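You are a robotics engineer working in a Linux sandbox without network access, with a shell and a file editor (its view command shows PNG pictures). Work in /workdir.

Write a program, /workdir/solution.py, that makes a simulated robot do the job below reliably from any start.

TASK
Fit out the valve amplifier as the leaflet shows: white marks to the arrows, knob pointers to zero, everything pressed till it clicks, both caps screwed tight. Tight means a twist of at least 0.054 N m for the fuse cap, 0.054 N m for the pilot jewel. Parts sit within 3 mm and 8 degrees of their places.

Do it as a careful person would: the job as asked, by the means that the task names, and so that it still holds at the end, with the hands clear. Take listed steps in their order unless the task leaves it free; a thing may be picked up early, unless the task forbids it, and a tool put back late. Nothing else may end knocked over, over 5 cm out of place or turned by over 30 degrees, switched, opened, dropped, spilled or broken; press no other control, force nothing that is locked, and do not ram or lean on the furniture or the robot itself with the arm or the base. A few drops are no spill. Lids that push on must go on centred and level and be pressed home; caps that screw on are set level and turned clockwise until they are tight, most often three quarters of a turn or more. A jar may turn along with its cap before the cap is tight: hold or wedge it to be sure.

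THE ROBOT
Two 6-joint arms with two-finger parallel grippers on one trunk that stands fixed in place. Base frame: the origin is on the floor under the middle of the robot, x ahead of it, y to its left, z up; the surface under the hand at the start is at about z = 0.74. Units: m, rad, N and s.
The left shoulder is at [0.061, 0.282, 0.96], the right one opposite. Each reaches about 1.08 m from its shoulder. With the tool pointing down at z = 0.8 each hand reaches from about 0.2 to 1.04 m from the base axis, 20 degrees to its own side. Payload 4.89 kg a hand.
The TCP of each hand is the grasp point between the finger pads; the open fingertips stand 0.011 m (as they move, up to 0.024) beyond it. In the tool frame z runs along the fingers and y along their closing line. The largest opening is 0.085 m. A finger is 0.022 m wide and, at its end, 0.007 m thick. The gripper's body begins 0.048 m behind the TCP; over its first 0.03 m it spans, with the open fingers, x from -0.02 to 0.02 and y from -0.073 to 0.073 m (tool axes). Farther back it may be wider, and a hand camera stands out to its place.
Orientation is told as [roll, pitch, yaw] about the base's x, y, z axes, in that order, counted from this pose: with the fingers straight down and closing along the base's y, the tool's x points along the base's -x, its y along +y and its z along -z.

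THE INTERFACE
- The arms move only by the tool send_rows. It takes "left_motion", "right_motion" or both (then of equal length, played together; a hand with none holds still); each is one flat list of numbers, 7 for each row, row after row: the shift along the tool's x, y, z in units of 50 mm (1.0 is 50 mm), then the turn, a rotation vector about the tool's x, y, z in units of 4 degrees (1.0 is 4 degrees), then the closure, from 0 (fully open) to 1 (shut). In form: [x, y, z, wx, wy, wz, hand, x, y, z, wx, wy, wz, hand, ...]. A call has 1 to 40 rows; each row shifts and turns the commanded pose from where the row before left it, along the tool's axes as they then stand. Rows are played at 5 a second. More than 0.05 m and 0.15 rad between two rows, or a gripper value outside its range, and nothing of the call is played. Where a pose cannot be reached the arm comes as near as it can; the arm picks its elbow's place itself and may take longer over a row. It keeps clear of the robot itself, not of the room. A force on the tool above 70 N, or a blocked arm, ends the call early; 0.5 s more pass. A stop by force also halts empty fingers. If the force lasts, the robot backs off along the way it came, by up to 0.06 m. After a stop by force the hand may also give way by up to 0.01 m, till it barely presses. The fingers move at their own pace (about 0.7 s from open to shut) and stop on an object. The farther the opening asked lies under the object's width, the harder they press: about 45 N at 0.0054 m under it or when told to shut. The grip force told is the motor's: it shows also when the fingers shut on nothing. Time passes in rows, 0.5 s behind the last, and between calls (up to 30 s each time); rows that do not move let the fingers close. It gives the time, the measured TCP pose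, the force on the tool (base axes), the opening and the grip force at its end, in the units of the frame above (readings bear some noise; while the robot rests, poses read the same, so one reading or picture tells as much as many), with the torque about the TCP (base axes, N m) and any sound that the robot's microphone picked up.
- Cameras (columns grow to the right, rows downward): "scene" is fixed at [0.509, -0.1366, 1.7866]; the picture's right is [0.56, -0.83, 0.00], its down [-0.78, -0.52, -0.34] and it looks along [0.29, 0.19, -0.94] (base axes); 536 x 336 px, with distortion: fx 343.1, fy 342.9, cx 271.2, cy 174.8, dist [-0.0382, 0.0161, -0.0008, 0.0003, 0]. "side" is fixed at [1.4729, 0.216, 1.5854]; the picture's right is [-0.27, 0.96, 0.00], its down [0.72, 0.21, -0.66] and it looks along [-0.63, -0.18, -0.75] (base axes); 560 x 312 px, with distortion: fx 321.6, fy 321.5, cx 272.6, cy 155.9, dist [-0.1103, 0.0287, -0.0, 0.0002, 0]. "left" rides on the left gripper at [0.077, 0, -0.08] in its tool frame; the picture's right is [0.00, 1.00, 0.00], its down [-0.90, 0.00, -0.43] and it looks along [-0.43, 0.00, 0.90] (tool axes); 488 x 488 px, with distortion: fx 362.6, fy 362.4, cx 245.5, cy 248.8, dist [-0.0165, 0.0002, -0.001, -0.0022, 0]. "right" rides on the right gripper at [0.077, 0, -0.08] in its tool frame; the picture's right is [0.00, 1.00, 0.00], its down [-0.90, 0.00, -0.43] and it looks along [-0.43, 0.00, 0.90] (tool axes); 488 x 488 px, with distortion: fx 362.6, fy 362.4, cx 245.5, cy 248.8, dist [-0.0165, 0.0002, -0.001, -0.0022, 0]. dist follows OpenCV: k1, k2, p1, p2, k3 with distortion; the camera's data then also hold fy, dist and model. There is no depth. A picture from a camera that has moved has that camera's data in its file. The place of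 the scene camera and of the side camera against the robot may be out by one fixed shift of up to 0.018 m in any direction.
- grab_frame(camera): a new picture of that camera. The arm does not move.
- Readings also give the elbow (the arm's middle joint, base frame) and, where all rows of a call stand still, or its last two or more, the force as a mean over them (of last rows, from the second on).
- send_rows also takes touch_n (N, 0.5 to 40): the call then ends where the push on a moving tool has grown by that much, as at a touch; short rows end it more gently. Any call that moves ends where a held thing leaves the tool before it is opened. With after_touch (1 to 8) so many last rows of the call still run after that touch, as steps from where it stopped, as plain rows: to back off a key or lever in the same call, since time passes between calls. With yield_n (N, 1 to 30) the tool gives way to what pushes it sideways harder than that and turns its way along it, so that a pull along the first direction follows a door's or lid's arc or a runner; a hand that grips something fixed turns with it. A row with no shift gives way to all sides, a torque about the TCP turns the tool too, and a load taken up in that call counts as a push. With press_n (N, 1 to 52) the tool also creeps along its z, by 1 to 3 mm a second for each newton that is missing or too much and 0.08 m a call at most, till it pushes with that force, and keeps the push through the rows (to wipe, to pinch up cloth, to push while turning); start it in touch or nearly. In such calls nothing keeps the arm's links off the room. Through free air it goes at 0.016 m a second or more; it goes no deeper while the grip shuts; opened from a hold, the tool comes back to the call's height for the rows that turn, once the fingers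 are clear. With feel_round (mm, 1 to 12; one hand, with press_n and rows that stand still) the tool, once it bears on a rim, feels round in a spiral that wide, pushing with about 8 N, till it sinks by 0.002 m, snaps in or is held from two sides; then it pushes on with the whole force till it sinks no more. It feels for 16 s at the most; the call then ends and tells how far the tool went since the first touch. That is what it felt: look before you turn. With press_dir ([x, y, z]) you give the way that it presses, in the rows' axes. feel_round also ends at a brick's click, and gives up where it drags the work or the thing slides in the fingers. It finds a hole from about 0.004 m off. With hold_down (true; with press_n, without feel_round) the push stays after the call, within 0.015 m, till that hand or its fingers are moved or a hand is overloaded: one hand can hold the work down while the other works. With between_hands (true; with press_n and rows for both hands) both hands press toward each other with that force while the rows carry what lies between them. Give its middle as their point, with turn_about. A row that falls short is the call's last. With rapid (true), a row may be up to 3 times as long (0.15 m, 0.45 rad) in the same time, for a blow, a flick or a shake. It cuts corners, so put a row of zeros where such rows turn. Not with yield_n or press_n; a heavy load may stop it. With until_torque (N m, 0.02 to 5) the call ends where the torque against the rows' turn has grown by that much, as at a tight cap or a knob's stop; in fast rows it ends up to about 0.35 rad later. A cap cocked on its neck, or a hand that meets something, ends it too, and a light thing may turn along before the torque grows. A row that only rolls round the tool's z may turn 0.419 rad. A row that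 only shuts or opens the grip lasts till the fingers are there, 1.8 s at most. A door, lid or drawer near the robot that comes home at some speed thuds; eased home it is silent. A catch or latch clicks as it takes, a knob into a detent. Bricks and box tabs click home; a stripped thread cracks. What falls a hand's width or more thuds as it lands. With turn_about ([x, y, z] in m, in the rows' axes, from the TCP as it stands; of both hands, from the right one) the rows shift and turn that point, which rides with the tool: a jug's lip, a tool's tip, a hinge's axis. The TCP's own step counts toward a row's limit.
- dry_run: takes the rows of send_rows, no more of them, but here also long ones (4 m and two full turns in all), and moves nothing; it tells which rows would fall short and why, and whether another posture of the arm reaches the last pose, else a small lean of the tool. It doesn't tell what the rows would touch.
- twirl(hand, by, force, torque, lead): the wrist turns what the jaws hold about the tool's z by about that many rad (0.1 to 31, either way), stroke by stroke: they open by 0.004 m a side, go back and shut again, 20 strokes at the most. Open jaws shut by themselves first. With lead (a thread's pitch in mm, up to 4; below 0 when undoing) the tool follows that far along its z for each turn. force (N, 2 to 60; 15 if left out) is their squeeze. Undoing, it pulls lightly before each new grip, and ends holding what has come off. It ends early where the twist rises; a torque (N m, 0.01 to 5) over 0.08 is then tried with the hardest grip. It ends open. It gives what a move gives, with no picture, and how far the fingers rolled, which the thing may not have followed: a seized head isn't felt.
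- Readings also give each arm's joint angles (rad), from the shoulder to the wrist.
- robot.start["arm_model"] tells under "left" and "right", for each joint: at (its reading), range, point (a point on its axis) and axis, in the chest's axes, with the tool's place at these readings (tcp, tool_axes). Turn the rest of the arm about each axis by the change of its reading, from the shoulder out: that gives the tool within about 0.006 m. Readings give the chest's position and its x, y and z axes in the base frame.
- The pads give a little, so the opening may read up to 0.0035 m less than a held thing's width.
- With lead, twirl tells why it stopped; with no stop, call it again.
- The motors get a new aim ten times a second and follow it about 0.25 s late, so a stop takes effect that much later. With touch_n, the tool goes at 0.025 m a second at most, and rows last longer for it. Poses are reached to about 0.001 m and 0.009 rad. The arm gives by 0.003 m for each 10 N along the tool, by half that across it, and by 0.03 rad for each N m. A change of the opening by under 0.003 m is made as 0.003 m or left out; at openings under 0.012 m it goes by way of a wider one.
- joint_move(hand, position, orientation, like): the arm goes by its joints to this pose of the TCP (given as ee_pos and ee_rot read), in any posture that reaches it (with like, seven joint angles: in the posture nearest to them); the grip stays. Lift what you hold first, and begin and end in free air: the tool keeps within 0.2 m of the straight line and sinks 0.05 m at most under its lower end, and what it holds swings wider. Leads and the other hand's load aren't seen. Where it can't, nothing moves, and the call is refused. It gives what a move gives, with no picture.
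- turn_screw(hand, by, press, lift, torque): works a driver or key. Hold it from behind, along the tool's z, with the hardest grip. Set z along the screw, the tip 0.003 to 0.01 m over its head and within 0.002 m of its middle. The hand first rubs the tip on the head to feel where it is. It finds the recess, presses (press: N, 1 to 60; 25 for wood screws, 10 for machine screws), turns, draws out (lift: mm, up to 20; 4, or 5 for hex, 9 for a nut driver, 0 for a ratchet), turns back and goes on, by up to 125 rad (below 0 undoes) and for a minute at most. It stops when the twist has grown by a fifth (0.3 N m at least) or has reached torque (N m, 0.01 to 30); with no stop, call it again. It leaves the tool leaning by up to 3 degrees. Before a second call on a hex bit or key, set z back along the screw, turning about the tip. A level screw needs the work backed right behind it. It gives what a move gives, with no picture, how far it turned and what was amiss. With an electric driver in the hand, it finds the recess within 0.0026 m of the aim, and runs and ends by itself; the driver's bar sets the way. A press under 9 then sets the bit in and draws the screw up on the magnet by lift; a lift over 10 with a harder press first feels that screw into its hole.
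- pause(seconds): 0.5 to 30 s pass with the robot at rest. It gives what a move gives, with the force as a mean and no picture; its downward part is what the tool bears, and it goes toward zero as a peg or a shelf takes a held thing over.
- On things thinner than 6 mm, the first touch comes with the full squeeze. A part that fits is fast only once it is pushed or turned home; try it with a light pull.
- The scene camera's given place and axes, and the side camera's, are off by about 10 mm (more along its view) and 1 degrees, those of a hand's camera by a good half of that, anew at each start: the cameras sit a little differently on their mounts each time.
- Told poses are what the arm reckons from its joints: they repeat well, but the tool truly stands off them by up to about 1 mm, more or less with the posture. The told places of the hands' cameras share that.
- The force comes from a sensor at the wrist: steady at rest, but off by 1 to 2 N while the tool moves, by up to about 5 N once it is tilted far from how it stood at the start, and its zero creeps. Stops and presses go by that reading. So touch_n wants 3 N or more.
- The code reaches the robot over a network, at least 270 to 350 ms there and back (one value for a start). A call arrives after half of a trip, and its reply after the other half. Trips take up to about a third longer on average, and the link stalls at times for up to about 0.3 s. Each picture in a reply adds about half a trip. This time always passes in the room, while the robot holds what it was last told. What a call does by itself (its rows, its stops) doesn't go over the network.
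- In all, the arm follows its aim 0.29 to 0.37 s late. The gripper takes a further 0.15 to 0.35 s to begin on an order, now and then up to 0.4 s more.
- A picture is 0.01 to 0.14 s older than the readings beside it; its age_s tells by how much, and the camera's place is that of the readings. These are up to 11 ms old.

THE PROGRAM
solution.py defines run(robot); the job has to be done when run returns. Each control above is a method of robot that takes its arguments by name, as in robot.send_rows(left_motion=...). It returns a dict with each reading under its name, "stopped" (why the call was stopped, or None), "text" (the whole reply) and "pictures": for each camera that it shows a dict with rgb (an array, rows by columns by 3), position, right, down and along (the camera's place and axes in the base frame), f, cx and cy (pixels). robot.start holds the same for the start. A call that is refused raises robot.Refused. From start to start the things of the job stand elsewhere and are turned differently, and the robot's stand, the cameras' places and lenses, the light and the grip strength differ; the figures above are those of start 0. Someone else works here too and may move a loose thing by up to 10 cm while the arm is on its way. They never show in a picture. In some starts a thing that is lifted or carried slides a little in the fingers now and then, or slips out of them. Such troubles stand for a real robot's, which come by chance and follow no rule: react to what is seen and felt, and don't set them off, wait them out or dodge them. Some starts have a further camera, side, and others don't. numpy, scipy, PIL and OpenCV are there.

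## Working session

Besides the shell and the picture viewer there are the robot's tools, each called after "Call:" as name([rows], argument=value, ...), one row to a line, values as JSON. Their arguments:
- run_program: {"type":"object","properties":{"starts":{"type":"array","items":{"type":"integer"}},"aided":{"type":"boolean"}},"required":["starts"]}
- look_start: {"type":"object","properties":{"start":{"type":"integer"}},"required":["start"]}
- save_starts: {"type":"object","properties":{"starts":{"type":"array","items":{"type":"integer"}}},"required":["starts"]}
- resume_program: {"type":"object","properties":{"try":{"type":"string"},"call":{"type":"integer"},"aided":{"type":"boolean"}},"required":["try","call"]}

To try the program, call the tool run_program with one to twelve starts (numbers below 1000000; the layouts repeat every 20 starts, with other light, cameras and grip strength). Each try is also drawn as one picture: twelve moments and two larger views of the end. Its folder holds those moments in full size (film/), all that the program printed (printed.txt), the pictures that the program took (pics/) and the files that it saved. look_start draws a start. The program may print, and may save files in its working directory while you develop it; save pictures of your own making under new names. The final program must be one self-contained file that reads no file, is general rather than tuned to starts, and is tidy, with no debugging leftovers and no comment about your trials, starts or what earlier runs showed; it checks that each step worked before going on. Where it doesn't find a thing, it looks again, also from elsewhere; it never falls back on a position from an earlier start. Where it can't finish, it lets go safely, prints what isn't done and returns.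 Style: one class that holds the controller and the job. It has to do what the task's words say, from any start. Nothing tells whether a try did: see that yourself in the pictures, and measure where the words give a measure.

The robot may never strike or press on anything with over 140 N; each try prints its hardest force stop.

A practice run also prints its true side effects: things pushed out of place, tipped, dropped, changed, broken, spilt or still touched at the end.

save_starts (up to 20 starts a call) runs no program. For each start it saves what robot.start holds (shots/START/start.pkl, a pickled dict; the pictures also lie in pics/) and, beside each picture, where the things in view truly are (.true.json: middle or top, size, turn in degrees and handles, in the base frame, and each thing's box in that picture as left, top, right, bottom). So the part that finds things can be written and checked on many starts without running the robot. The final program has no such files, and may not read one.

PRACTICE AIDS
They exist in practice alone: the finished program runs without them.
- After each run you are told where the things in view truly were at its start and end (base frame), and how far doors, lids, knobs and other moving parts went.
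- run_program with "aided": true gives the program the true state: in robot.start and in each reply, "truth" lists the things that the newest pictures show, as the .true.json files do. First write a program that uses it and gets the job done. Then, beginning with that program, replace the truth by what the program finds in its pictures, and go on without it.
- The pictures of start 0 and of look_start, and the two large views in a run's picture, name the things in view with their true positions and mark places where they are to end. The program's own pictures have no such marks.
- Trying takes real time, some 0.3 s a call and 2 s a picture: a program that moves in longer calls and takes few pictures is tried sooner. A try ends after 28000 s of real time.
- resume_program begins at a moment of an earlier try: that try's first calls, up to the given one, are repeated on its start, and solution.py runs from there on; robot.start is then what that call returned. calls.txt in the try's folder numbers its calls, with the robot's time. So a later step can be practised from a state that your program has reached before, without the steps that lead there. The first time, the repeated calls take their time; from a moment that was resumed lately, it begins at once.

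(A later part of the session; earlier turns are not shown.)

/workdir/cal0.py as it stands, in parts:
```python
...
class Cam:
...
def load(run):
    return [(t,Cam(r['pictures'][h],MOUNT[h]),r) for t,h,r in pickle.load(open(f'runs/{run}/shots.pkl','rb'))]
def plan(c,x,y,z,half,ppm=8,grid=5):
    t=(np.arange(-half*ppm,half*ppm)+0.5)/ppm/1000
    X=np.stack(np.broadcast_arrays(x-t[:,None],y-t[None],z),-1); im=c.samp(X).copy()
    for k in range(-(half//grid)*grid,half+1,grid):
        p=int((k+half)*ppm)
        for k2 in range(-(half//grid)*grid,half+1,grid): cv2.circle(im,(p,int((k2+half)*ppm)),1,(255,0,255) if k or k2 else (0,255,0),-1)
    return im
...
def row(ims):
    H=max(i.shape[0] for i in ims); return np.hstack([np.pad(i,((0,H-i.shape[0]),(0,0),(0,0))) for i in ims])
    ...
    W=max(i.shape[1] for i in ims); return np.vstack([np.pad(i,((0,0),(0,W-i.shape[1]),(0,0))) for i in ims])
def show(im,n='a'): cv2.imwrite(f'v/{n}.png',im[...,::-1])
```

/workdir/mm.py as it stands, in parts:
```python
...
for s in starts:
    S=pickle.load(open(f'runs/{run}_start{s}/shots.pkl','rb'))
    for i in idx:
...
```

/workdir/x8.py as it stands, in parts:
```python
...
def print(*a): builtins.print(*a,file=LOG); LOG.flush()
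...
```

```bash
cd /workdir && cat > t1.py <<'E'
from cal0 import *
import glob
for r in sorted(glob.glob('runs/00[3-9]_start0')):
    try: S=pickle.load(open(r+'/shots.pkl','rb')); print(r,len(S),[t for t,h,_ in S][:14])
    except Exception as e: print(r,e)
S=pickle.load(open('runs/010_start3/shots.pkl','rb'))
ims=[]
for i in (1,13):
    t,h,r=S[i]; c=Cam(r['pictures'][h],np.zeros(6))
    im=plan(c,0.838,0.02,0.798,230,2,20); ims.append(im)
show(row(ims))
E
python t1.py
```

```text
runs/003_start0 20 ['leaf0.16_1.03', 'leaf0.16_0.93', 'leaf0.05_1.03', 'leaf0.05_0.93', 'leaf-0.06_1.03', 'leaf-0.06_0.93', 'leaf', 'top0.9_0.0', 'top0.78_0.0', 'top0.9_0.12', 'top0.78_0.12', 'top0.9_0.33', 'top0.78_0.33', 'caps']
runs/004_start0 22 ['cal0', 'cal1', 'cal2', 'cal3', 'cal4', 'cal5', 'cal6', 'cal7', 'cal8', 'cal9', 'cal10', 'cal0', 'cal1', 'cal2']
runs/005_start0 6 ['pre', 'grip', 'lift', 'over', 'touch', 'pressed']
runs/006_start0 15 ['above', 'lift', 'over', 'touch', 'pressed', 'above', 'lift', 'over', 'touch', 'pressed', 'above', 'lift', 'over', 'touch']
runs/007_start0 48 ['rect above', 'rect lift', 'rect over', 'rect pressed', 'power above', 'power lift', 'power over', 'power pressed', 'power above', 'power lift', 'power over', 'power pressed', 'input above', 'input lift']
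runs/008_start0 12 ['hold', 'hold', 'shaft', 'shaft', 'caps', 'fuse', 'cans', 'valves', 'knobs', 'knobs', 'shields', 'preamps']
runs/009_start0 24 ['bulb at', 'bulb over', 'bulb pressed', 'bulb done', 'fuse at', 'fuse over', 'fuse pressed', 'fuse done', 'jewel at', 'jewel over', 'jewel pressed', 'jewel done', 'fuse cap at', 'fuse cap over']
```

View /workdir/v/a.png

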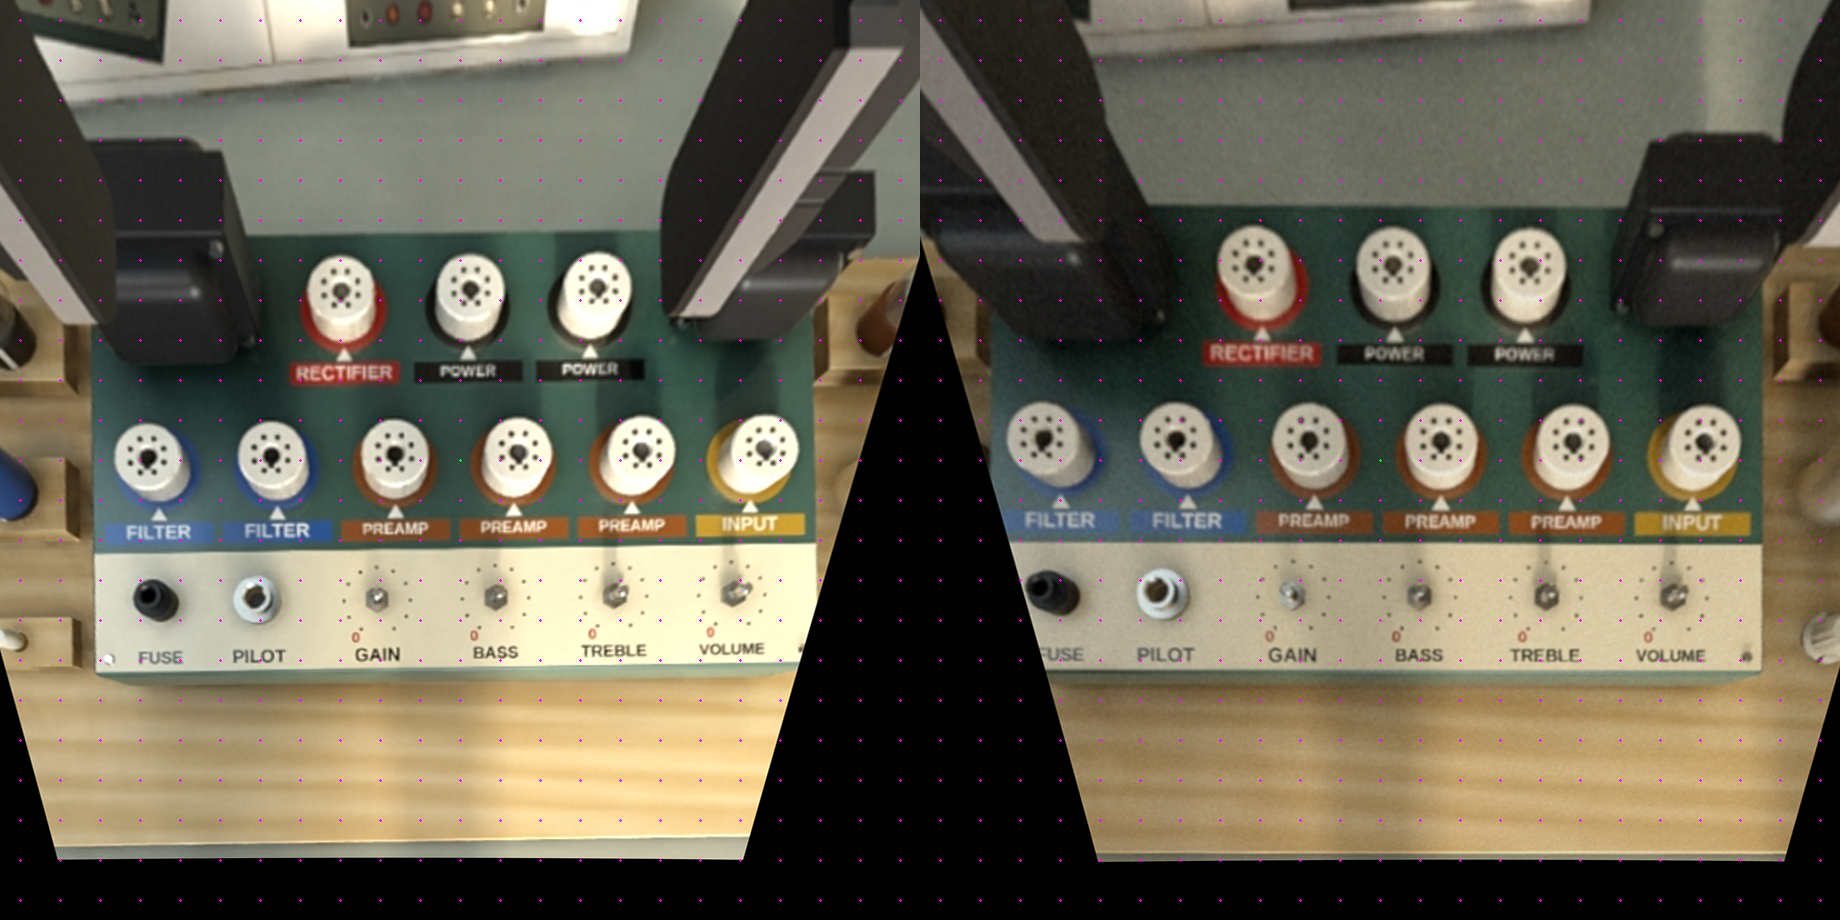

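```bash
cd /workdir && cat > src/a_head.py <<'E'
"""Fit out the valve amplifier as its leaflet shows.

Lengths are in mm and angles in degrees; only the calls to the robot use m and rad.
"""
from types import SimpleNamespace as Record

import cv2
import numpy as np
from scipy import ndimage
from scipy.optimize import least_squares
from scipy.spatial.transform import Rotation

UP = np.array([0.0, 0.0, 1.0])
TABLE = 740.0

# The robot's hand, in its tool frame.
HANDS = {"left": 1, "right": -1}
FINGERS_DOWN = np.diag([-1.0, 1.0, -1.0])
CAMERA_AT = np.array([77.0, 0.0, -80.0])
FULL_OPENING = 85.0
FINGERTIP = 24.0

# The amplifier, in a frame on its panel: x to the rear, y to the left, z up.
PANEL_HEIGHT = 49.5
SOCKET_TOP = 14.0
CHASSIS = (-103, 117, -185, 185)
FRONT_STRIP = (-103, -41, -185, 185)
TRANSFORMERS = [(50, 115, 105, 180), (55, 115, -180, -115)]
SOCKETS = [(0, y) for y in range(150, -151, -60)] + [(80, 55), (80, -8), (80, -70)]
SHAFTS = [(-68, y) for y in range(40, -141, -60)]
E
cat > src/b_geom.py <<'E'


# ---------------------------------------------------------------- geometry

def unit(vectors):
    return vectors / np.maximum(np.linalg.norm(vectors, axis=-1, keepdims=True), 1e-9)


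def turn(axis, degrees):
    return Rotation.from_rotvec(np.radians(degrees) * np.asarray(axis, float)).as_matrix()


def wrap(degrees):
    return (degrees + 180) % 360 - 180


def heading(degrees):
    angle = np.radians(degrees)
    return np.stack([np.cos(angle), np.sin(angle), 0 * angle], -1)


def tool_axes(yaw=0.0, lean=0.0):
    """Fingers pointing down, leant forward by `lean`, then turned about the vertical by `yaw`."""
    return turn(UP, yaw) @ turn([0, 1, 0], -lean) @ FINGERS_DOWN


def on_panel(chassis, points):
    """Points of the amplifier's frame in the base frame; `chassis` is (x, y, z, yaw)."""
    return np.asarray(points, float) @ turn(UP, chassis[3]).T + chassis[:3]


# ---------------------------------------------------------------- pictures

def make_view(picture):
    """A picture as a pinhole camera would show it, in log colour, with its camera."""
    lens = np.array([[picture["f"], 0, picture["cx"]],
                     [0, picture.get("fy", picture["f"]), picture["cy"]], [0, 0, 1]])
    distortion = np.asarray(picture.get("dist", np.zeros(5)), float)
    rgb = np.float32(picture["rgb"])
    maps = cv2.initUndistortRectifyMap(lens, distortion, None, lens, rgb.shape[1::-1], cv2.CV_32FC1)
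    image = np.log(cv2.remap(rgb, *maps, cv2.INTER_CUBIC, borderMode=cv2.BORDER_REPLICATE).clip(0) + 20)
    free = cv2.remap(np.ones(rgb.shape[:2], np.float32), *maps, cv2.INTER_LINEAR)
    free = cv2.erode(np.floor(free + 0.01), None, iterations=2, borderValue=0)
    axes = Rotation.from_matrix(np.column_stack([picture[k] for k in ("right", "down", "along")]))
    return Record(origin=1000 * np.asarray(picture["position"], float), axes=axes.as_matrix(),
                  focal=np.diag(lens)[:2], centre=lens[:2, 2], image=image, free=free)


def remounted(view, mount):
    """The view with its camera shifted and turned by `mount`, along its own axes."""
    return Record(**{**vars(view), "origin": view.origin + view.axes @ mount[:3],
                     "axes": view.axes @ turn(mount[3:], 1)})


def project(view, points):
    local = (points - view.origin) @ view.axes
    return local[..., :2] / np.maximum(local[..., 2:], 1.0) * view.focal + view.centre


def sample(image, pixels):
    """The image's values at any array of (column, row) places; zero outside it."""
    flat = np.float32(pixels).reshape(-1, 2)
    padded = np.resize(flat, (len(flat) // 512 + 1, 512, 2))
    values = cv2.remap(image, padded, None, cv2.INTER_LINEAR)
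    return values.reshape(-1, *image.shape[2:])[:len(flat)].reshape(*pixels.shape[:-1], *image.shape[2:])


def peak(scores):
    """The index of a map's highest value, to a fraction of a step."""
    best = np.array(np.unravel_index(scores.argmax(), scores.shape))
    place = best.astype(float)
    for axis, step in enumerate(np.eye(scores.ndim, dtype=int)):
        if 0 < best[axis] < scores.shape[axis] - 1:
            before, here, after = (scores[tuple(best + k * step)] for k in (-1, 0, 1))
            place[axis] += (before - after) / (2 * (before - 2 * here + after) - 1e-9)
    return place


# ---------------------------------------------------------------- the amplifier in pictures

def match_chassis(view, centre, reach, yaws):
    """Match a drawing of the amplifier to the view: its score and its rough (x, y, z, yaw)."""
    cell = 4.0
    x, y = np.meshgrid(np.arange(-124, 140, cell), np.arange(-204, 208, cell), indexing="ij")
    drawing = np.full((*x.shape, 3), (170, 150, 110), np.float32)
    boxes = [(CHASSIS, (45, 80, 70)), (FRONT_STRIP, (215, 205, 175))]
    for (x0, x1, y0, y1), colour in boxes + [(box, (45, 45, 45)) for box in TRANSFORMERS]:
        drawing[(x > x0) & (x < x1) & (y > y0) & (y < y1)] = colour
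    for socket_x, socket_y in SOCKETS:
        drawing[np.hypot(x - socket_x, y - socket_y) < 16] = 220
    drawing = cv2.GaussianBlur(np.log(drawing + 20), None, 1)
    steps = np.arange(-reach - 208, reach + 208, cell)
    grid = np.stack(np.broadcast_arrays(steps[:, None], steps, 0.0), -1)
    matches = []
    for yaw in yaws:
        frame = np.r_[centre, yaw]
        pixels = project(view, on_panel(frame, grid))
        plan = np.where(sample(view.free, pixels)[..., None] > 0.5,
                        sample(view.image, pixels), drawing.mean((0, 1)))
        scores = cv2.matchTemplate(plan, drawing, cv2.TM_CCOEFF_NORMED)
        offset = steps[0] + cell * peak(scores) - (x.min(), y.min())
        matches.append((scores.max(), np.r_[on_panel(frame, [*offset, 0]), yaw]))
    return max(matches, key=lambda match: match[0])


def find_dot_rings(view, chassis, reach):
    """Where the sockets' pin holes and the dials' dots show: (ring middles on the panel, pixels)."""
    grey = view.image.mean(2)
    rr, cc, rc = (ndimage.gaussian_filter(grey, 1.2, order=o) for o in ((2, 0), (0, 2), (1, 1)))
    dots = np.sqrt(((rr + cc) / 2 - np.hypot((rr - cc) / 2, rc)).clip(0)) * view.free
    holes, dial = 8.76 * heading(22.5 + 45 * np.arange(8)), 16.77 * heading(150.0 - 30 * np.arange(11))
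    rings = [((*at, SOCKET_TOP), holes) for at in SOCKETS] + [((*at, 0), dial) for at in SHAFTS]
    steps = np.arange(-reach, reach + 0.1, 0.5)
    shifts = np.stack(np.meshgrid(steps, steps, indexing="ij"), -1)
    middles, found = [], []
    for middle, ring in rings:
        pixels = project(view, on_panel(chassis, middle + ring))
        scores = sample(dots, shifts[:, :, None] + pixels).mean(-1)
        shift = 0.5 * peak(scores) - reach
        if abs(shift).max() < reach and np.sort(sample(dots, pixels + shift))[1] > 0.04 \
                and sample(view.free, pixels + shift).min() > 0.9:
            middles.append(middle)
            found.append(project(view, on_panel(chassis, middle)) + shift)
    return np.reshape(middles, (-1, 3)), np.reshape(found, (-1, 2))


def calibrate(views, chassis):
    """The amplifier's pose and the camera's true seat on the hand, and how many rings agree."""
    guess = np.r_[chassis, np.zeros(6)]
    doubt = np.array([20, 20, 10, 5, 8, 8, 8, 1, 1, 1])
    fit = guess
    for reach in (26, 10, 3):
        seen = [find_dot_rings(remounted(view, fit[4:]), fit[:4], reach) for view in views]

        def misses(values):
            errors = [project(remounted(view, values[4:]), on_panel(values[:4], middles)) - pixels
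                      for view, (middles, pixels) in zip(views, seen)]
            return np.r_[np.concatenate(errors).ravel(), 0.1 * (values - guess) / doubt]

        for loss, scale in (("soft_l1", 1.0), ("cauchy", 0.6)):
            fit = least_squares(misses, fit, loss=loss, f_scale=scale, x_scale=doubt).x
    agreeing = np.linalg.norm(misses(fit)[:-len(fit)].reshape(-1, 2), axis=1) < 1.5
    return fit[:4], fit[4:], agreeing.sum()
E
cat > build.sh <<'E'
#!/bin/bash
cd /workdir; cat src/[a-z]_*.py > sol.py
E
chmod +x build.sh; ./build.sh
cat > t2.py <<'E'
from sol import *
import pickle,time
np.set_printoptions(precision=2,suppress=True,linewidth=200)
for s in range(20):
    st=pickle.load(open(f'shots/{s}/start.pkl','rb'))
    out=[]
    for cam in ('scene','side'):
        t=time.time(); v=make_view(st['pictures'][cam]); sc,c=match_chassis(v,[700,0,795],400,np.arange(-180,180,6.)); out.append(f'{cam} {sc:.2f} {c} {time.time()-t:.1f}s')
    print(s,*out)
E
python t2.py
cat > t3.py <<'E'
from sol import *
import pickle,time
np.set_printoptions(precision=2,suppress=True,linewidth=200)
M={}
for s in range(1,13):
    S=pickle.load(open(f'runs/010_start{s}/shots.pkl','rb'))
    sc,c0=match_chassis(make_view(S[0][2]['pictures']['scene']),[700,0,795],400,np.arange(-18,18,6.))
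    for h,o in (('left',0),('right',12)):
        t=time.time()
        V=[make_view(S[i+o][2]['pictures'][h]) for i in range(1,9)]
        sc,c=match_chassis(V[1],c0[:3],60,c0[3]+np.arange(-8,9,2.))
        ch,m,n=calibrate(V,c); M[s,h]=(ch,m)
        ch2,m2,n2=calibrate([V[i] for i in (1,2,4,5)],c)
        print(s,h[0],'%.2f'%sc,c,ch,m,n,'|',ch2-ch,n2,'%.1fs'%(time.time()-t))
pickle.dump(M,open('mounts.pkl','wb'))
E
python t3.py
```

```text
0 scene 0.77 [840.08  28.42 795.     0.  ] 0.8s side 0.68 [818.31  15.   795.     0.  ] 0.8s
1 scene 0.82 [876.27   4.09 795.     0.  ] 0.8s side 0.77 [861.66  14.28 795.     0.  ] 0.8s
2 scene 0.79 [844.83  -7.44 795.     0.  ] 0.8s side 0.59 [ 748.52 -613.73  795.   -126.  ] 0.8s
3 scene 0.81 [847.28  13.26 795.     0.  ] 0.8s side 0.67 [849.46   5.7  795.     0.  ] 0.8s
4 scene 0.78 [868.65  66.55 795.     0.  ] 0.8s side 0.68 [357.59 342.71 795.   120.  ] 0.8s
5 scene 0.74 [859.23   6.   795.     0.  ] 0.8s side 0.62 [ 767.69 -514.08  795.   -108.  ] 0.8s
6 scene 0.82 [833.17  28.92 795.     0.  ] 0.8s side 0.71 [841.91  -2.64 795.     0.  ] 0.8s
7 scene 0.79 [858.96  14.88 795.     0.  ] 0.8s side 0.66 [691.97 612.69 795.   132.  ] 0.8s
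8 scene 0.85 [865.37  23.3  795.     0.  ] 0.8s side 0.78 [840.95   9.72 795.     0.  ] 0.9s
9 scene 0.80 [843.93  -8.77 795.     0.  ] 0.9s side 0.66 [859.03  -0.74 795.     0.  ] 0.9s
10 scene 0.81 [830.9   25.85 795.     0.  ] 0.9s side 0.69 [821.67 597.27 795.   120.  ] 0.9s
11 scene 0.84 [859.35  13.04 795.     0.  ] 0.8s side 0.68 [818.18 603.31 795.   120.  ] 0.8s
12 scene 0.79 [852.31  31.05 795.     0.  ] 0.9s side 0.72 [859.67   5.15 795.     0.  ] 0.8s
13 scene 0.81 [849.82  16.44 795.     0.  ] 0.9s side 0.74 [846.03   4.79 795.     0.  ] 0.9s
14 scene 0.80 [859.24  14.74 795.     0.  ] 0.9s side 0.63 [859.14  34.24 795.     0.  ] 0.9s
15 scene 0.77 [816.29  13.4  795.     0.  ] 0.9s side 0.62 [835.75  27.36 795.     0.  ] 0.9s
16 scene 0.80 [834.49  36.22 795.     0.  ] 0.9s side 0.67 [834.15  48.53 795.     0.  ] 0.9s
17 scene 0.81 [857.23  23.22 795.     0.  ] 0.9s side 0.58 [ 529.41  320.06  795.   -180.  ] 0.8s
18 scene 0.79 [828.25  19.84 795.     0.  ] 0.9s side 0.59 [829.75  51.41 795.     0.  ] 0.8s
19 scene 0.81 [845.32  21.91 795.     0.  ] 0.8s side 0.65 [871.32  10.75 795.     0.  ] 0.8s
1 l 0.61 [837.94  24.71 795.    -2.  ] [837.02  21.03 797.85   0.08] [ 1.36  2.58  5.14 -0.37 -0.14  0.03] 83 | [-0.09 -0.01  0.45 -0.18] 39 0.8s
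1 r 0.58 [844.56  25.66 795.     0.  ] [837.62  19.8  798.23   0.17] [-3.67 -0.48  0.39  0.04 -0.37  0.12] 91 | [ 0.18 -0.15  0.39 -0.39] 43 0.8s
2 l 0.54 [840.1   17.41 795.     2.  ] [837.02  19.56 796.99  -0.15] [-0.63 -0.2  -9.72  0.02  0.12 -0.4 ] 85 | [ 0.07  0.12 -0.15  0.21] 40 0.9s
2 r 0.55 [836.5   20.04 795.    -2.  ] [837.19  19.17 797.88   0.05] [-0.95  3.44 -5.95 -0.3   0.08 -0.37] 91 | [-0.06  0.02 -0.63  0.07] 43 0.8s
3 l 0.57 [839.3   21.39 795.     2.  ] [836.97  19.56 796.88   0.07] [-1.04  0.42 -3.33 -0.15 -0.33  0.69] 85 | [-0.17 -0.16 -0.37 -0.3 ] 39 0.8s
3 r 0.52 [847.8   18.88 795.     0.  ] [836.85  19.03 797.72   0.  ] [ 0.75 -4.2  15.33 -0.18 -0.23 -0.24] 89 | [ 0.12 -0.03 -0.15 -0.25] 43 0.8s
4 l 0.57 [845.42  24.92 795.     0.  ] [836.59  19.92 797.09   0.07] [-4.93 -5.78  1.68  0.2  -0.01 -0.25] 83 | [-0.11 -0.11  0.16 -0.27] 40 0.9s
4 r 0.55 [843.23  19.88 795.     0.  ] [837.58  19.78 798.21  -0.01] [-3.41 -4.62  5.36 -0.    0.43 -0.06] 91 | [ 0.18 -0.06 -0.   -0.31] 44 0.9s
5 l 0.60 [844.2   23.14 795.    -2.  ] [838.29  20.63 798.15  -0.21] [ 0.19 -0.46 -3.58  0.36 -0.17 -0.56] 84 | [0.29 0.26 0.84 0.62] 37 0.8s
5 r 0.60 [843.45  21.67 795.     0.  ] [837.15  20.   798.29  -0.  ] [-0.09  0.05 -9.67  0.39 -0.32  0.71] 91 | [-0.06  0.03 -0.33  0.06] 43 0.8s
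6 l 0.54 [840.86  17.38 795.     0.  ] [837.76  19.42 797.01   0.03] [ 2.05  2.27 -1.3   0.45  0.04  0.19] 84 | [ 0.    0.01 -0.29  0.03] 38 0.8s
6 r 0.56 [842.23  17.66 795.     0.  ] [836.58  19.85 797.88   0.07] [ 1.92 -1.5   2.47 -0.19  0.03  0.11] 88 | [ 0.04 -0.05  0.3  -0.04] 42 0.8s
7 l 0.59 [846.22  22.76 795.     0.  ] [836.7   20.46 796.86   0.04] [-1.25 -2.69 -1.89  0.17  0.22  0.5 ] 81 | [-0.09 -0.02 -0.16 -0.18] 35 0.8s
7 r 0.52 [842.19  24.   795.    -2.  ] [837.56  19.33 797.94   0.39] [-4.04  2.32  1.98 -0.12  0.17 -0.3 ] 91 | [ 0.33 -0.31 -0.56 -0.58] 43 0.8s
8 l 0.54 [847.27  19.79 795.    -4.  ] [836.6   20.07 797.32  -0.03] [ 1.5  -4.79 10.33  0.21  0.25 -0.73] 81 | [ 0.04  0.07 -0.2   0.1 ] 38 0.9s
8 r 0.55 [840.87  19.25 795.     0.  ] [837.04  20.85 798.37   0.16] [ 0.02 -0.45  3.08 -0.43  0.34 -0.07] 90 | [ 0.02 -0.02 -0.03 -0.01] 43 0.9s
9 l 0.56 [842.73  28.33 795.    -4.  ] [836.64  20.16 797.75  -0.  ] [-1.33 -0.4   6.53  0.2  -0.61 -0.35] 81 | [0.04 0.03 0.56 0.1 ] 38 0.9s
9 r 0.59 [841.56  18.47 795.    -2.  ] [837.57  20.04 798.09  -0.07] [ 3.52  0.32 -1.52 -0.34 -0.23  0.31] 89 | [ 0.01 -0.04  0.77 -0.04] 42 0.9s
10 l 0.59 [836.13  18.37 795.     0.  ] [836.15  20.2  796.81  -0.  ] [ 1.87  2.25  0.8  -0.23  0.25  0.37] 83 | [0.05 0.09 0.17 0.16] 38 0.9s
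10 r 0.55 [839.37  31.74 795.    -2.  ] [837.29  20.14 797.95  -0.15] [-8.01  0.95  2.66 -0.62 -0.31  0.49] 89 | [-0.16  0.1   0.21  0.28] 44 0.9s
11 l 0.59 [842.83  16.77 795.    -2.  ] [836.3   20.03 797.11  -0.04] [ 4.41 -2.83 -3.45  0.05  0.27 -0.35] 85 | [0.01 0.05 0.26 0.22] 40 0.9s
11 r 0.55 [834.67  23.05 795.     0.  ] [837.87  20.79 798.57  -0.01] [-2.74  7.07  7.55 -0.24  0.03  0.4 ] 88 | [ 0.02 -0.04  0.63 -0.06] 41 0.9s
12 l 0.58 [832.23  31.92 795.    -2.  ] [836.71  20.22 796.72   0.11] [-8.52  6.37  5.53 -0.23 -0.4   0.35] 78 | [-0.17 -0.14 -0.   -0.35] 36 0.9s
12 r 0.56 [840.07  28.6  795.     0.  ] [837.7   19.14 798.7   -0.18] [-5.82  1.75  1.82 -0.18 -0.8   0.22] 93 | [-0.02  0.02 -0.34 -0.03] 45 0.9s
```

```bash
cd /workdir && cat > dv.py <<'E'
from sol import *
import pickle,functools
np.set_printoptions(precision=2,suppress=True,linewidth=200)
M=pickle.load(open('mounts.pkl','rb'))
@functools.lru_cache(2)
def shots(run,s): return pickle.load(open(f'runs/{run}_start{s}/shots.pkl','rb'))
def view(run,s,i):
    t,h,r=shots(run,s)[i]; v=remounted(make_view(r['pictures'][h]),M[s,h][1]); v.tag=t; v.hand=h; v.truth=r.get('truth',[])
    st=r['state']; v.tcp=1000*np.array(st[h+'_ee_pos']); v.tool=Rotation.from_euler('xyz',st[h+'_ee_rot']).as_matrix()@FINGERS_DOWN; v.width=1000*st[h+'_width']
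    if 'hide_fingers' in globals(): hide_fingers(v,v.tcp,v.tool,v.width)
    return v
def rgb(im): return np.uint8((np.exp(im)-20).clip(0,255))
def elev(v,foot,h0,h1,half,ppm=6,grid=5):
    foot=np.array(foot,float); d=unit((foot-v.origin)*[1,1,0]); side=np.array([d[1],-d[0],0])
    t=(np.arange(-half*ppm,half*ppm)+0.5)/ppm; zz=h1-(np.arange((h1-h0)*ppm)+0.5)/ppm
    X=foot+t[None,:,None]*side+zz[:,None,None]*UP; im=rgb(sample(v.image,project(v,X))).copy()
    for z in range(int(np.ceil(h0/grid))*grid,h1+1,grid):
        y=int((h1-z)*ppm)
        if z%10==0: cv2.putText(im,str(z),(0,y+4),0,0.4,(255,0,255),1)
        for k in range(-(half//grid)*grid,half+1,grid): cv2.circle(im,(int((k+half)*ppm),y),1,(255,0,255) if k else (0,255,0),-1)
    return im
def row(ims):
    H=max(i.shape[0] for i in ims); return np.hstack([np.pad(i,((0,H-i.shape[0]),(0,0),(0,0))) for i in ims])
def col(ims):
    W=max(i.shape[1] for i in ims); return np.vstack([np.pad(i,((0,0),(0,W-i.shape[1]),(0,0))) for i in ims])
def grid(ims,n): return col([row(ims[i:i+n]) for i in range(0,len(ims),n)])
def show(im,n='a'): cv2.imwrite(f'v/{n}.png',im[...,::-1])
def crop(v,pts,size=240,marks=(),pad=8):
    uv=project(v,np.array(pts,float)).reshape(-1,2); c=(uv.min(0)+uv.max(0))/2; half=(uv.max(0)-uv.min(0)).max()/2+pad
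    k=size/2/half; t=-(np.arange(size)+0.5-size/2)/k
    px=np.stack(np.broadcast_arrays(c[0]+t[None],c[1]+t[:,None]),-1)
    im=rgb(cv2.remap(v.image,np.float32(px),None,cv2.INTER_CUBIC)).copy()
    im[sample(v.free,px)<0.5]//=np.uint8([1,2,2])
    for m,colr in marks:
        for p in np.reshape(m,(-1,2)):
            q=size/2-0.5-(p-c)*k; cv2.circle(im,tuple(np.int32(q*8)),8,colr,-1,cv2.LINE_AA,3)
    return im
E
cat > t4.py <<'E'
from dv import *
S=shots('011',2)
print([(i,t) for i,(t,h,r) in enumerate(S) if 'look-' in t or 'end' in t]); print([t for t,h,r in S[:12]])
for s in range(1,13):
    v=view('011',s,0); w=view('011',s,70); print(s,[round(float(np.abs(cv2.Laplacian(cv2.GaussianBlur(x.image,None,.7),-1)).mean()*1000),1) for x in (v,w)],end='; ')
E
python t4.py
```

```text
[(0, 'power look-35'), (11, 'power look-35'), (22, 'rect look-35'), (33, 'input look-35'), (44, 'can look-35'), (55, 'can look-35'), (66, 'preamp look-35'), (77, 'preamp look-35'), (88, 'preamp look-35'), (99, 'shield look-35'), (110, 'shield look-35'), (121, 'shield look-35'), (132, 'bulb look-35'), (143, 'mains look-35'), (154, 'jewel look-35'), (165, 'fuse cap look-35'), (176, 'knob look-35'), (187, 'knob look-35'), (198, 'knob look-35'), (209, 'knob look-35'), (220, 'end')]
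['power look-35', 'power look35', 'power above', 'power at', 'power grip', 'power up30', 'power lift', 'power carried', 'power over', 'power pressed', 'power done', 'power look-35']
1 [31.5, 22.1]; 2 [32.5, 26.8]; 3 [34.1, 25.5]; 4 [46.8, 29.6]; 5 [34.0, 38.3]; 6 [32.9, 26.2]; 7 [33.2, 31.0]; 8 [26.8, 26.2]; 9 [47.8, 33.2]; 10 [39.6, 34.2]; 11 [40.0, 39.3]; 12 [39.7, 23.3]; 
```

```bash
cd /workdir && cat > t5.py <<'E'
from dv import *
ims=[]
s=9
# hover views (side on) and look views
L=[(0,(925,265,752),105),(22,(925,405,752),105),(33,(840,335,752),65),(44,(840,265,752),80),(66,(925,-225,752),85),(99,(840,-225,749),92)]
r1=[];r2=[]
for i,f,H in L:
    v=view('011',s,i+1); r1.append(elev(v,np.array(f)-[0.5,0,0],-10,H+15,25))
show(row(r1))
r1=[]
L=[(132,(758,265,749),35),(143,(758,335,749),35),(154,(690,300,749),32),(165,(690,370,749),30),(176,(760,-365,749),25),(187,(760,-225,749),25),(209,(760,-295,749),25)]
for k in (0,2,3,5,8):
  for i,f,H in L:
    v=view('011',s,i+k); 
    if k>=5: f=v.tcp-[0,0,{132:41,143:46,154:28,165:31}.get(i,30)]
    r1.append(crop(v,[np.array(f)+d for d in ([14,14,0],[-14,-14,0],[0,0,H])],270))
show(grid(r1,7),'b')
E
python t5.py
```

```text
(no output)
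```

View /workdir/v/a.png

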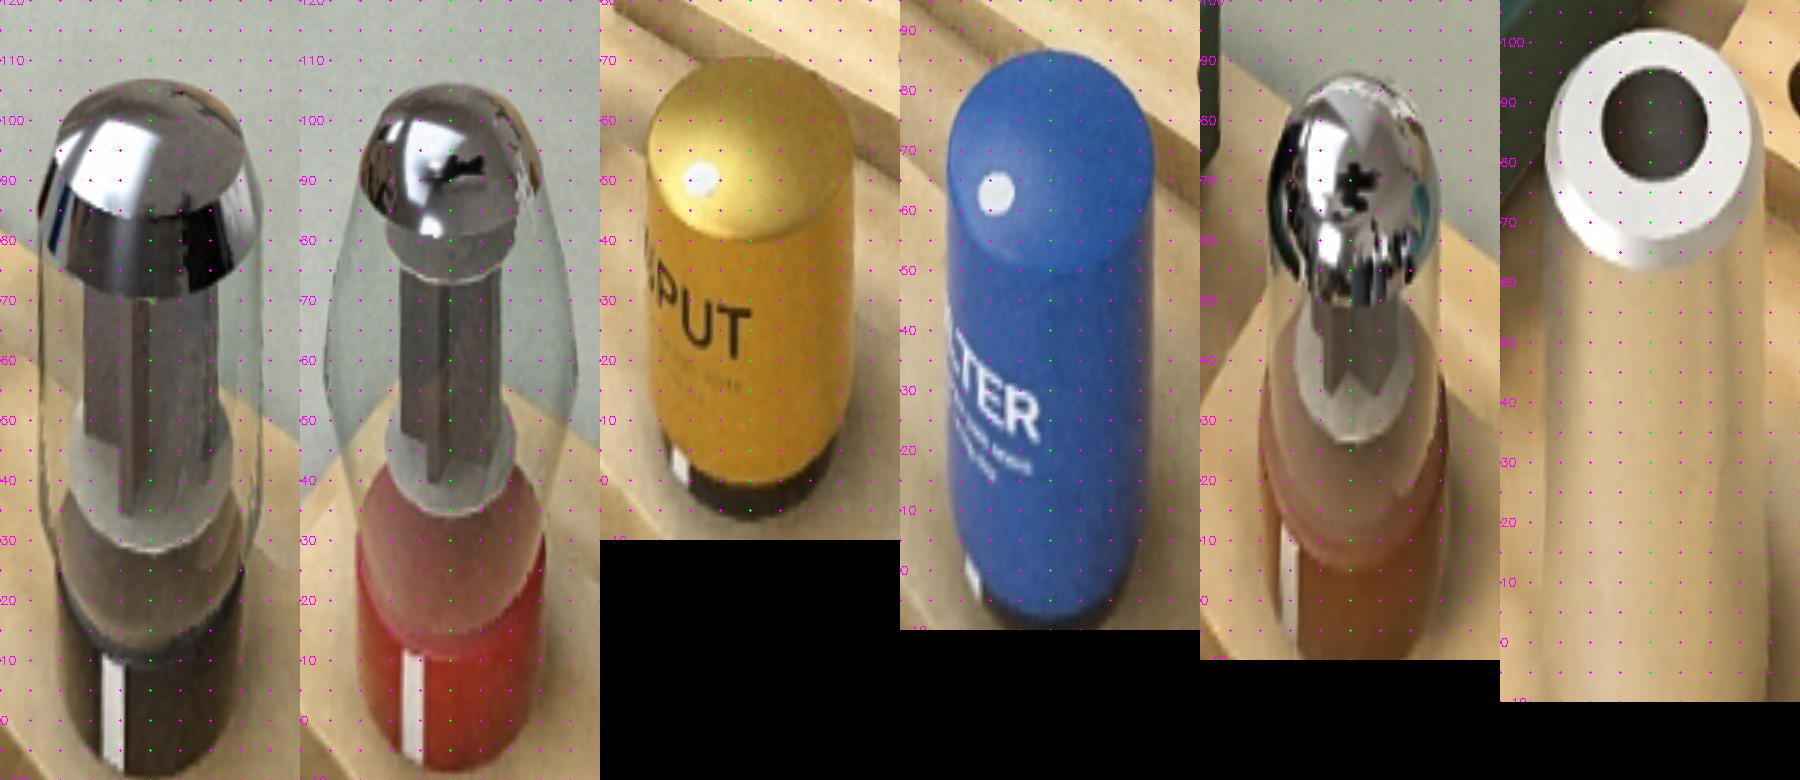

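View /workdir/v/b.png

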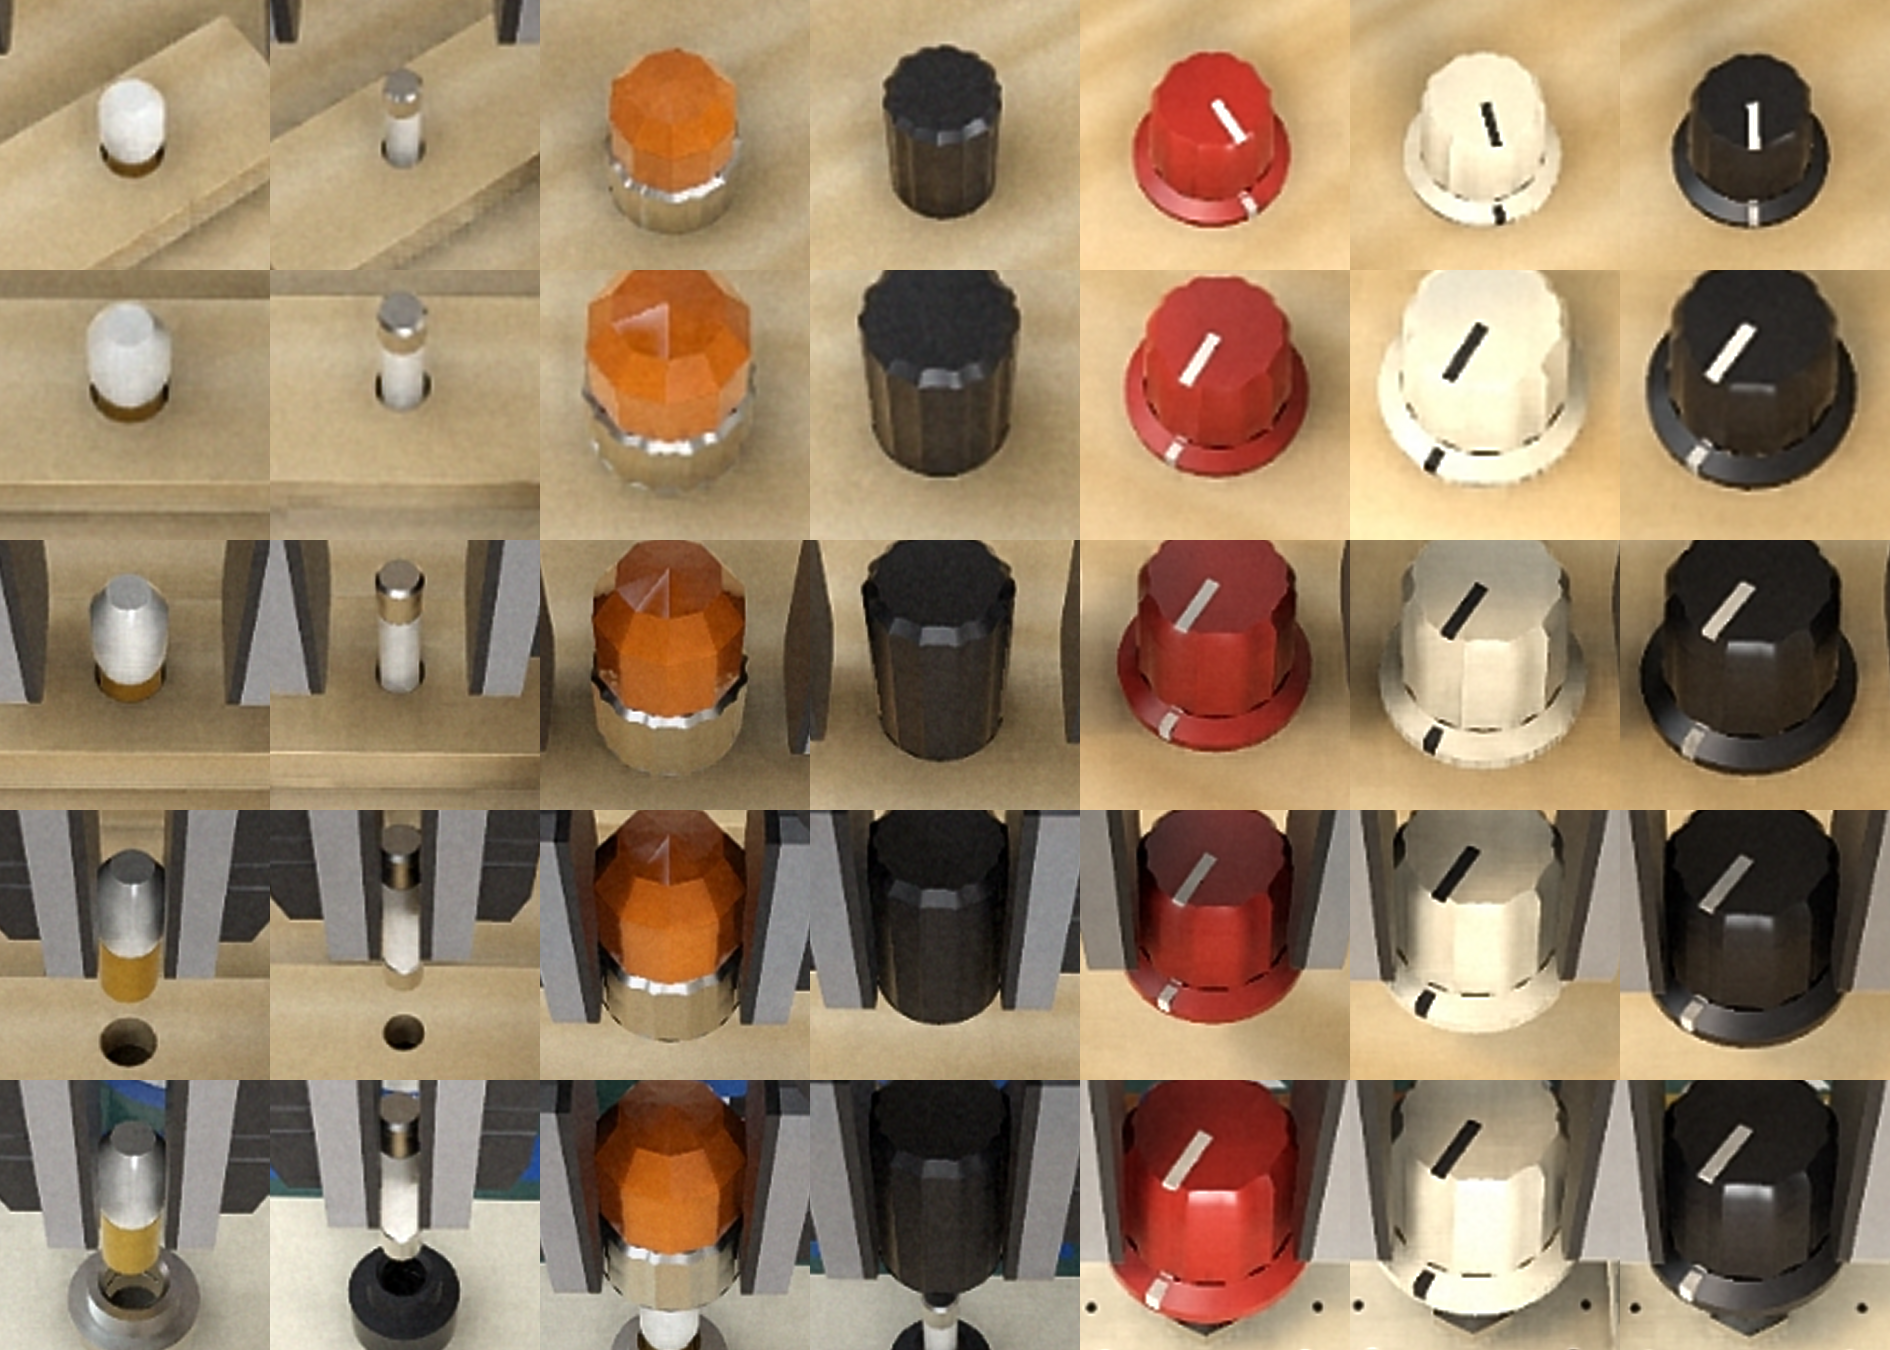

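```bash
cd /workdir && cat > t6.py <<'E'
from dv import *
def field(v,s=0.8,eps=0.012):
    g=cv2.GaussianBlur(v.image,None,s); gx=cv2.Sobel(g,-1,1,0,scale=1/8); gy=cv2.Sobel(g,-1,0,1,scale=1/8)
    xx,yy,xy=(gx*gx).mean(2),(gy*gy).mean(2),(gx*gy).mean(2)
    m=np.sqrt(xx+yy)
    return np.dstack([xx-yy,2*xy])/(m+1e-4)[...,None]/(m+0.06)[...,None]
L={'power':[(0,(925,265,752)),(11,(925,335,752))],'rect':[(22,(925,405,752))],'input':[(33,(840,335,752))],'can':[(44,(840,265,752)),(55,(840,405,752))],
'preamp':[(66,(925,-225,752)),(77,(925,-295,752))],'shield':[(99,(840,-225,749)),(110,(840,-295,749))],'bulb':[(132,(758,265,749))],'fuse':[(143,(758,335,749))],'jewel':[(154,(690,300,749))],'cap':[(165,(690,370,749))],'knob':[(176,(760,-365,749)),(187,(760,-225,749))]}
H={'power':105,'rect':105,'input':65,'can':80,'preamp':85,'shield':90}
acc={}
for s in (2,3,5,7,9,10,11):
  for k,l in L.items():
    step=0.5 if k in H else 0.25
    hh,rr=np.meshgrid(np.arange(H.get(k,35),-2,-step),np.arange(0,24 if k in H else 15,step)+.01,indexing='ij')
    for i,f in l:
      VV=[view('011',s,i+j) for j in (0,1,2,3)]+[view('010',s,j+(12 if f[1]<0 else 0)) for j in (10,)][:0]
      for v in VV:
        F=field(v); f0=np.array(f)-[0.5,0,0.5]; u=unit((v.origin-f0)*[1,1,0]); w=np.cross(UP,u)
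        def sc(phi,limb):
            P=f0+hh[...,None]*UP+rr[...,None]*(np.cos(phi)[...,None]*u+np.sin(phi)[...,None]*w)
            T=UP if limb else -np.sin(phi)[...,None]*u+np.cos(phi)[...,None]*w
            a=project(v,P); t=unit(project(v,P+T)-a); e=sample(F,a)
            return -(e[...,0]*(t[...,0]**2-t[...,1]**2)+e[...,1]*2*t[...,0]*t[...,1])
        fr=np.mean([sc(np.radians(p)+0*hh,0) for p in range(-70,71,14)],0); bk=np.mean([sc(np.radians(p)+0*hh,0) for p in range(110,251,14)],0)
        d=np.linalg.norm((v.origin-f0)[:2]); li=np.mean([sc(sg*np.arccos(np.clip(rr/d,0,1)),1) for sg in (1,-1)],0)
        acc.setdefault(k,[]).append(np.dstack([fr,li,bk]))
pickle.dump({k:np.mean(a,0) for k,a in acc.items()},open('prof.pkl','wb'))
ims={}
for k,a in acc.items():
    a=np.mean(a,0); z=4 if k in H else 5; ppm=z*(2 if k in H else 4)
    im=cv2.resize(np.uint8((a*480).clip(0,255)),None,fx=z,fy=z,interpolation=cv2.INTER_CUBIC); top=H.get(k,35)
    for h in range(0,top,5):
        y=int((top-h)*ppm+z/2); cv2.putText(im,str(h),(0,y+4),0,0.4,(255,255,255),1)
        for r in range(5,24,5): cv2.circle(im,(int(r*ppm+z/2),y),1,(255,255,255),-1)
    cv2.putText(im,k,(30,12),0,0.5,(255,255,0),1); ims[k]=im
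show(col([row([ims[k] for k in ims if k in H]),row([ims[k] for k in ims if k not in H])]))
E
time python t6.py
```

```text
real	0m24.666s
user	0m25.903s
sys	0m0.711s
```

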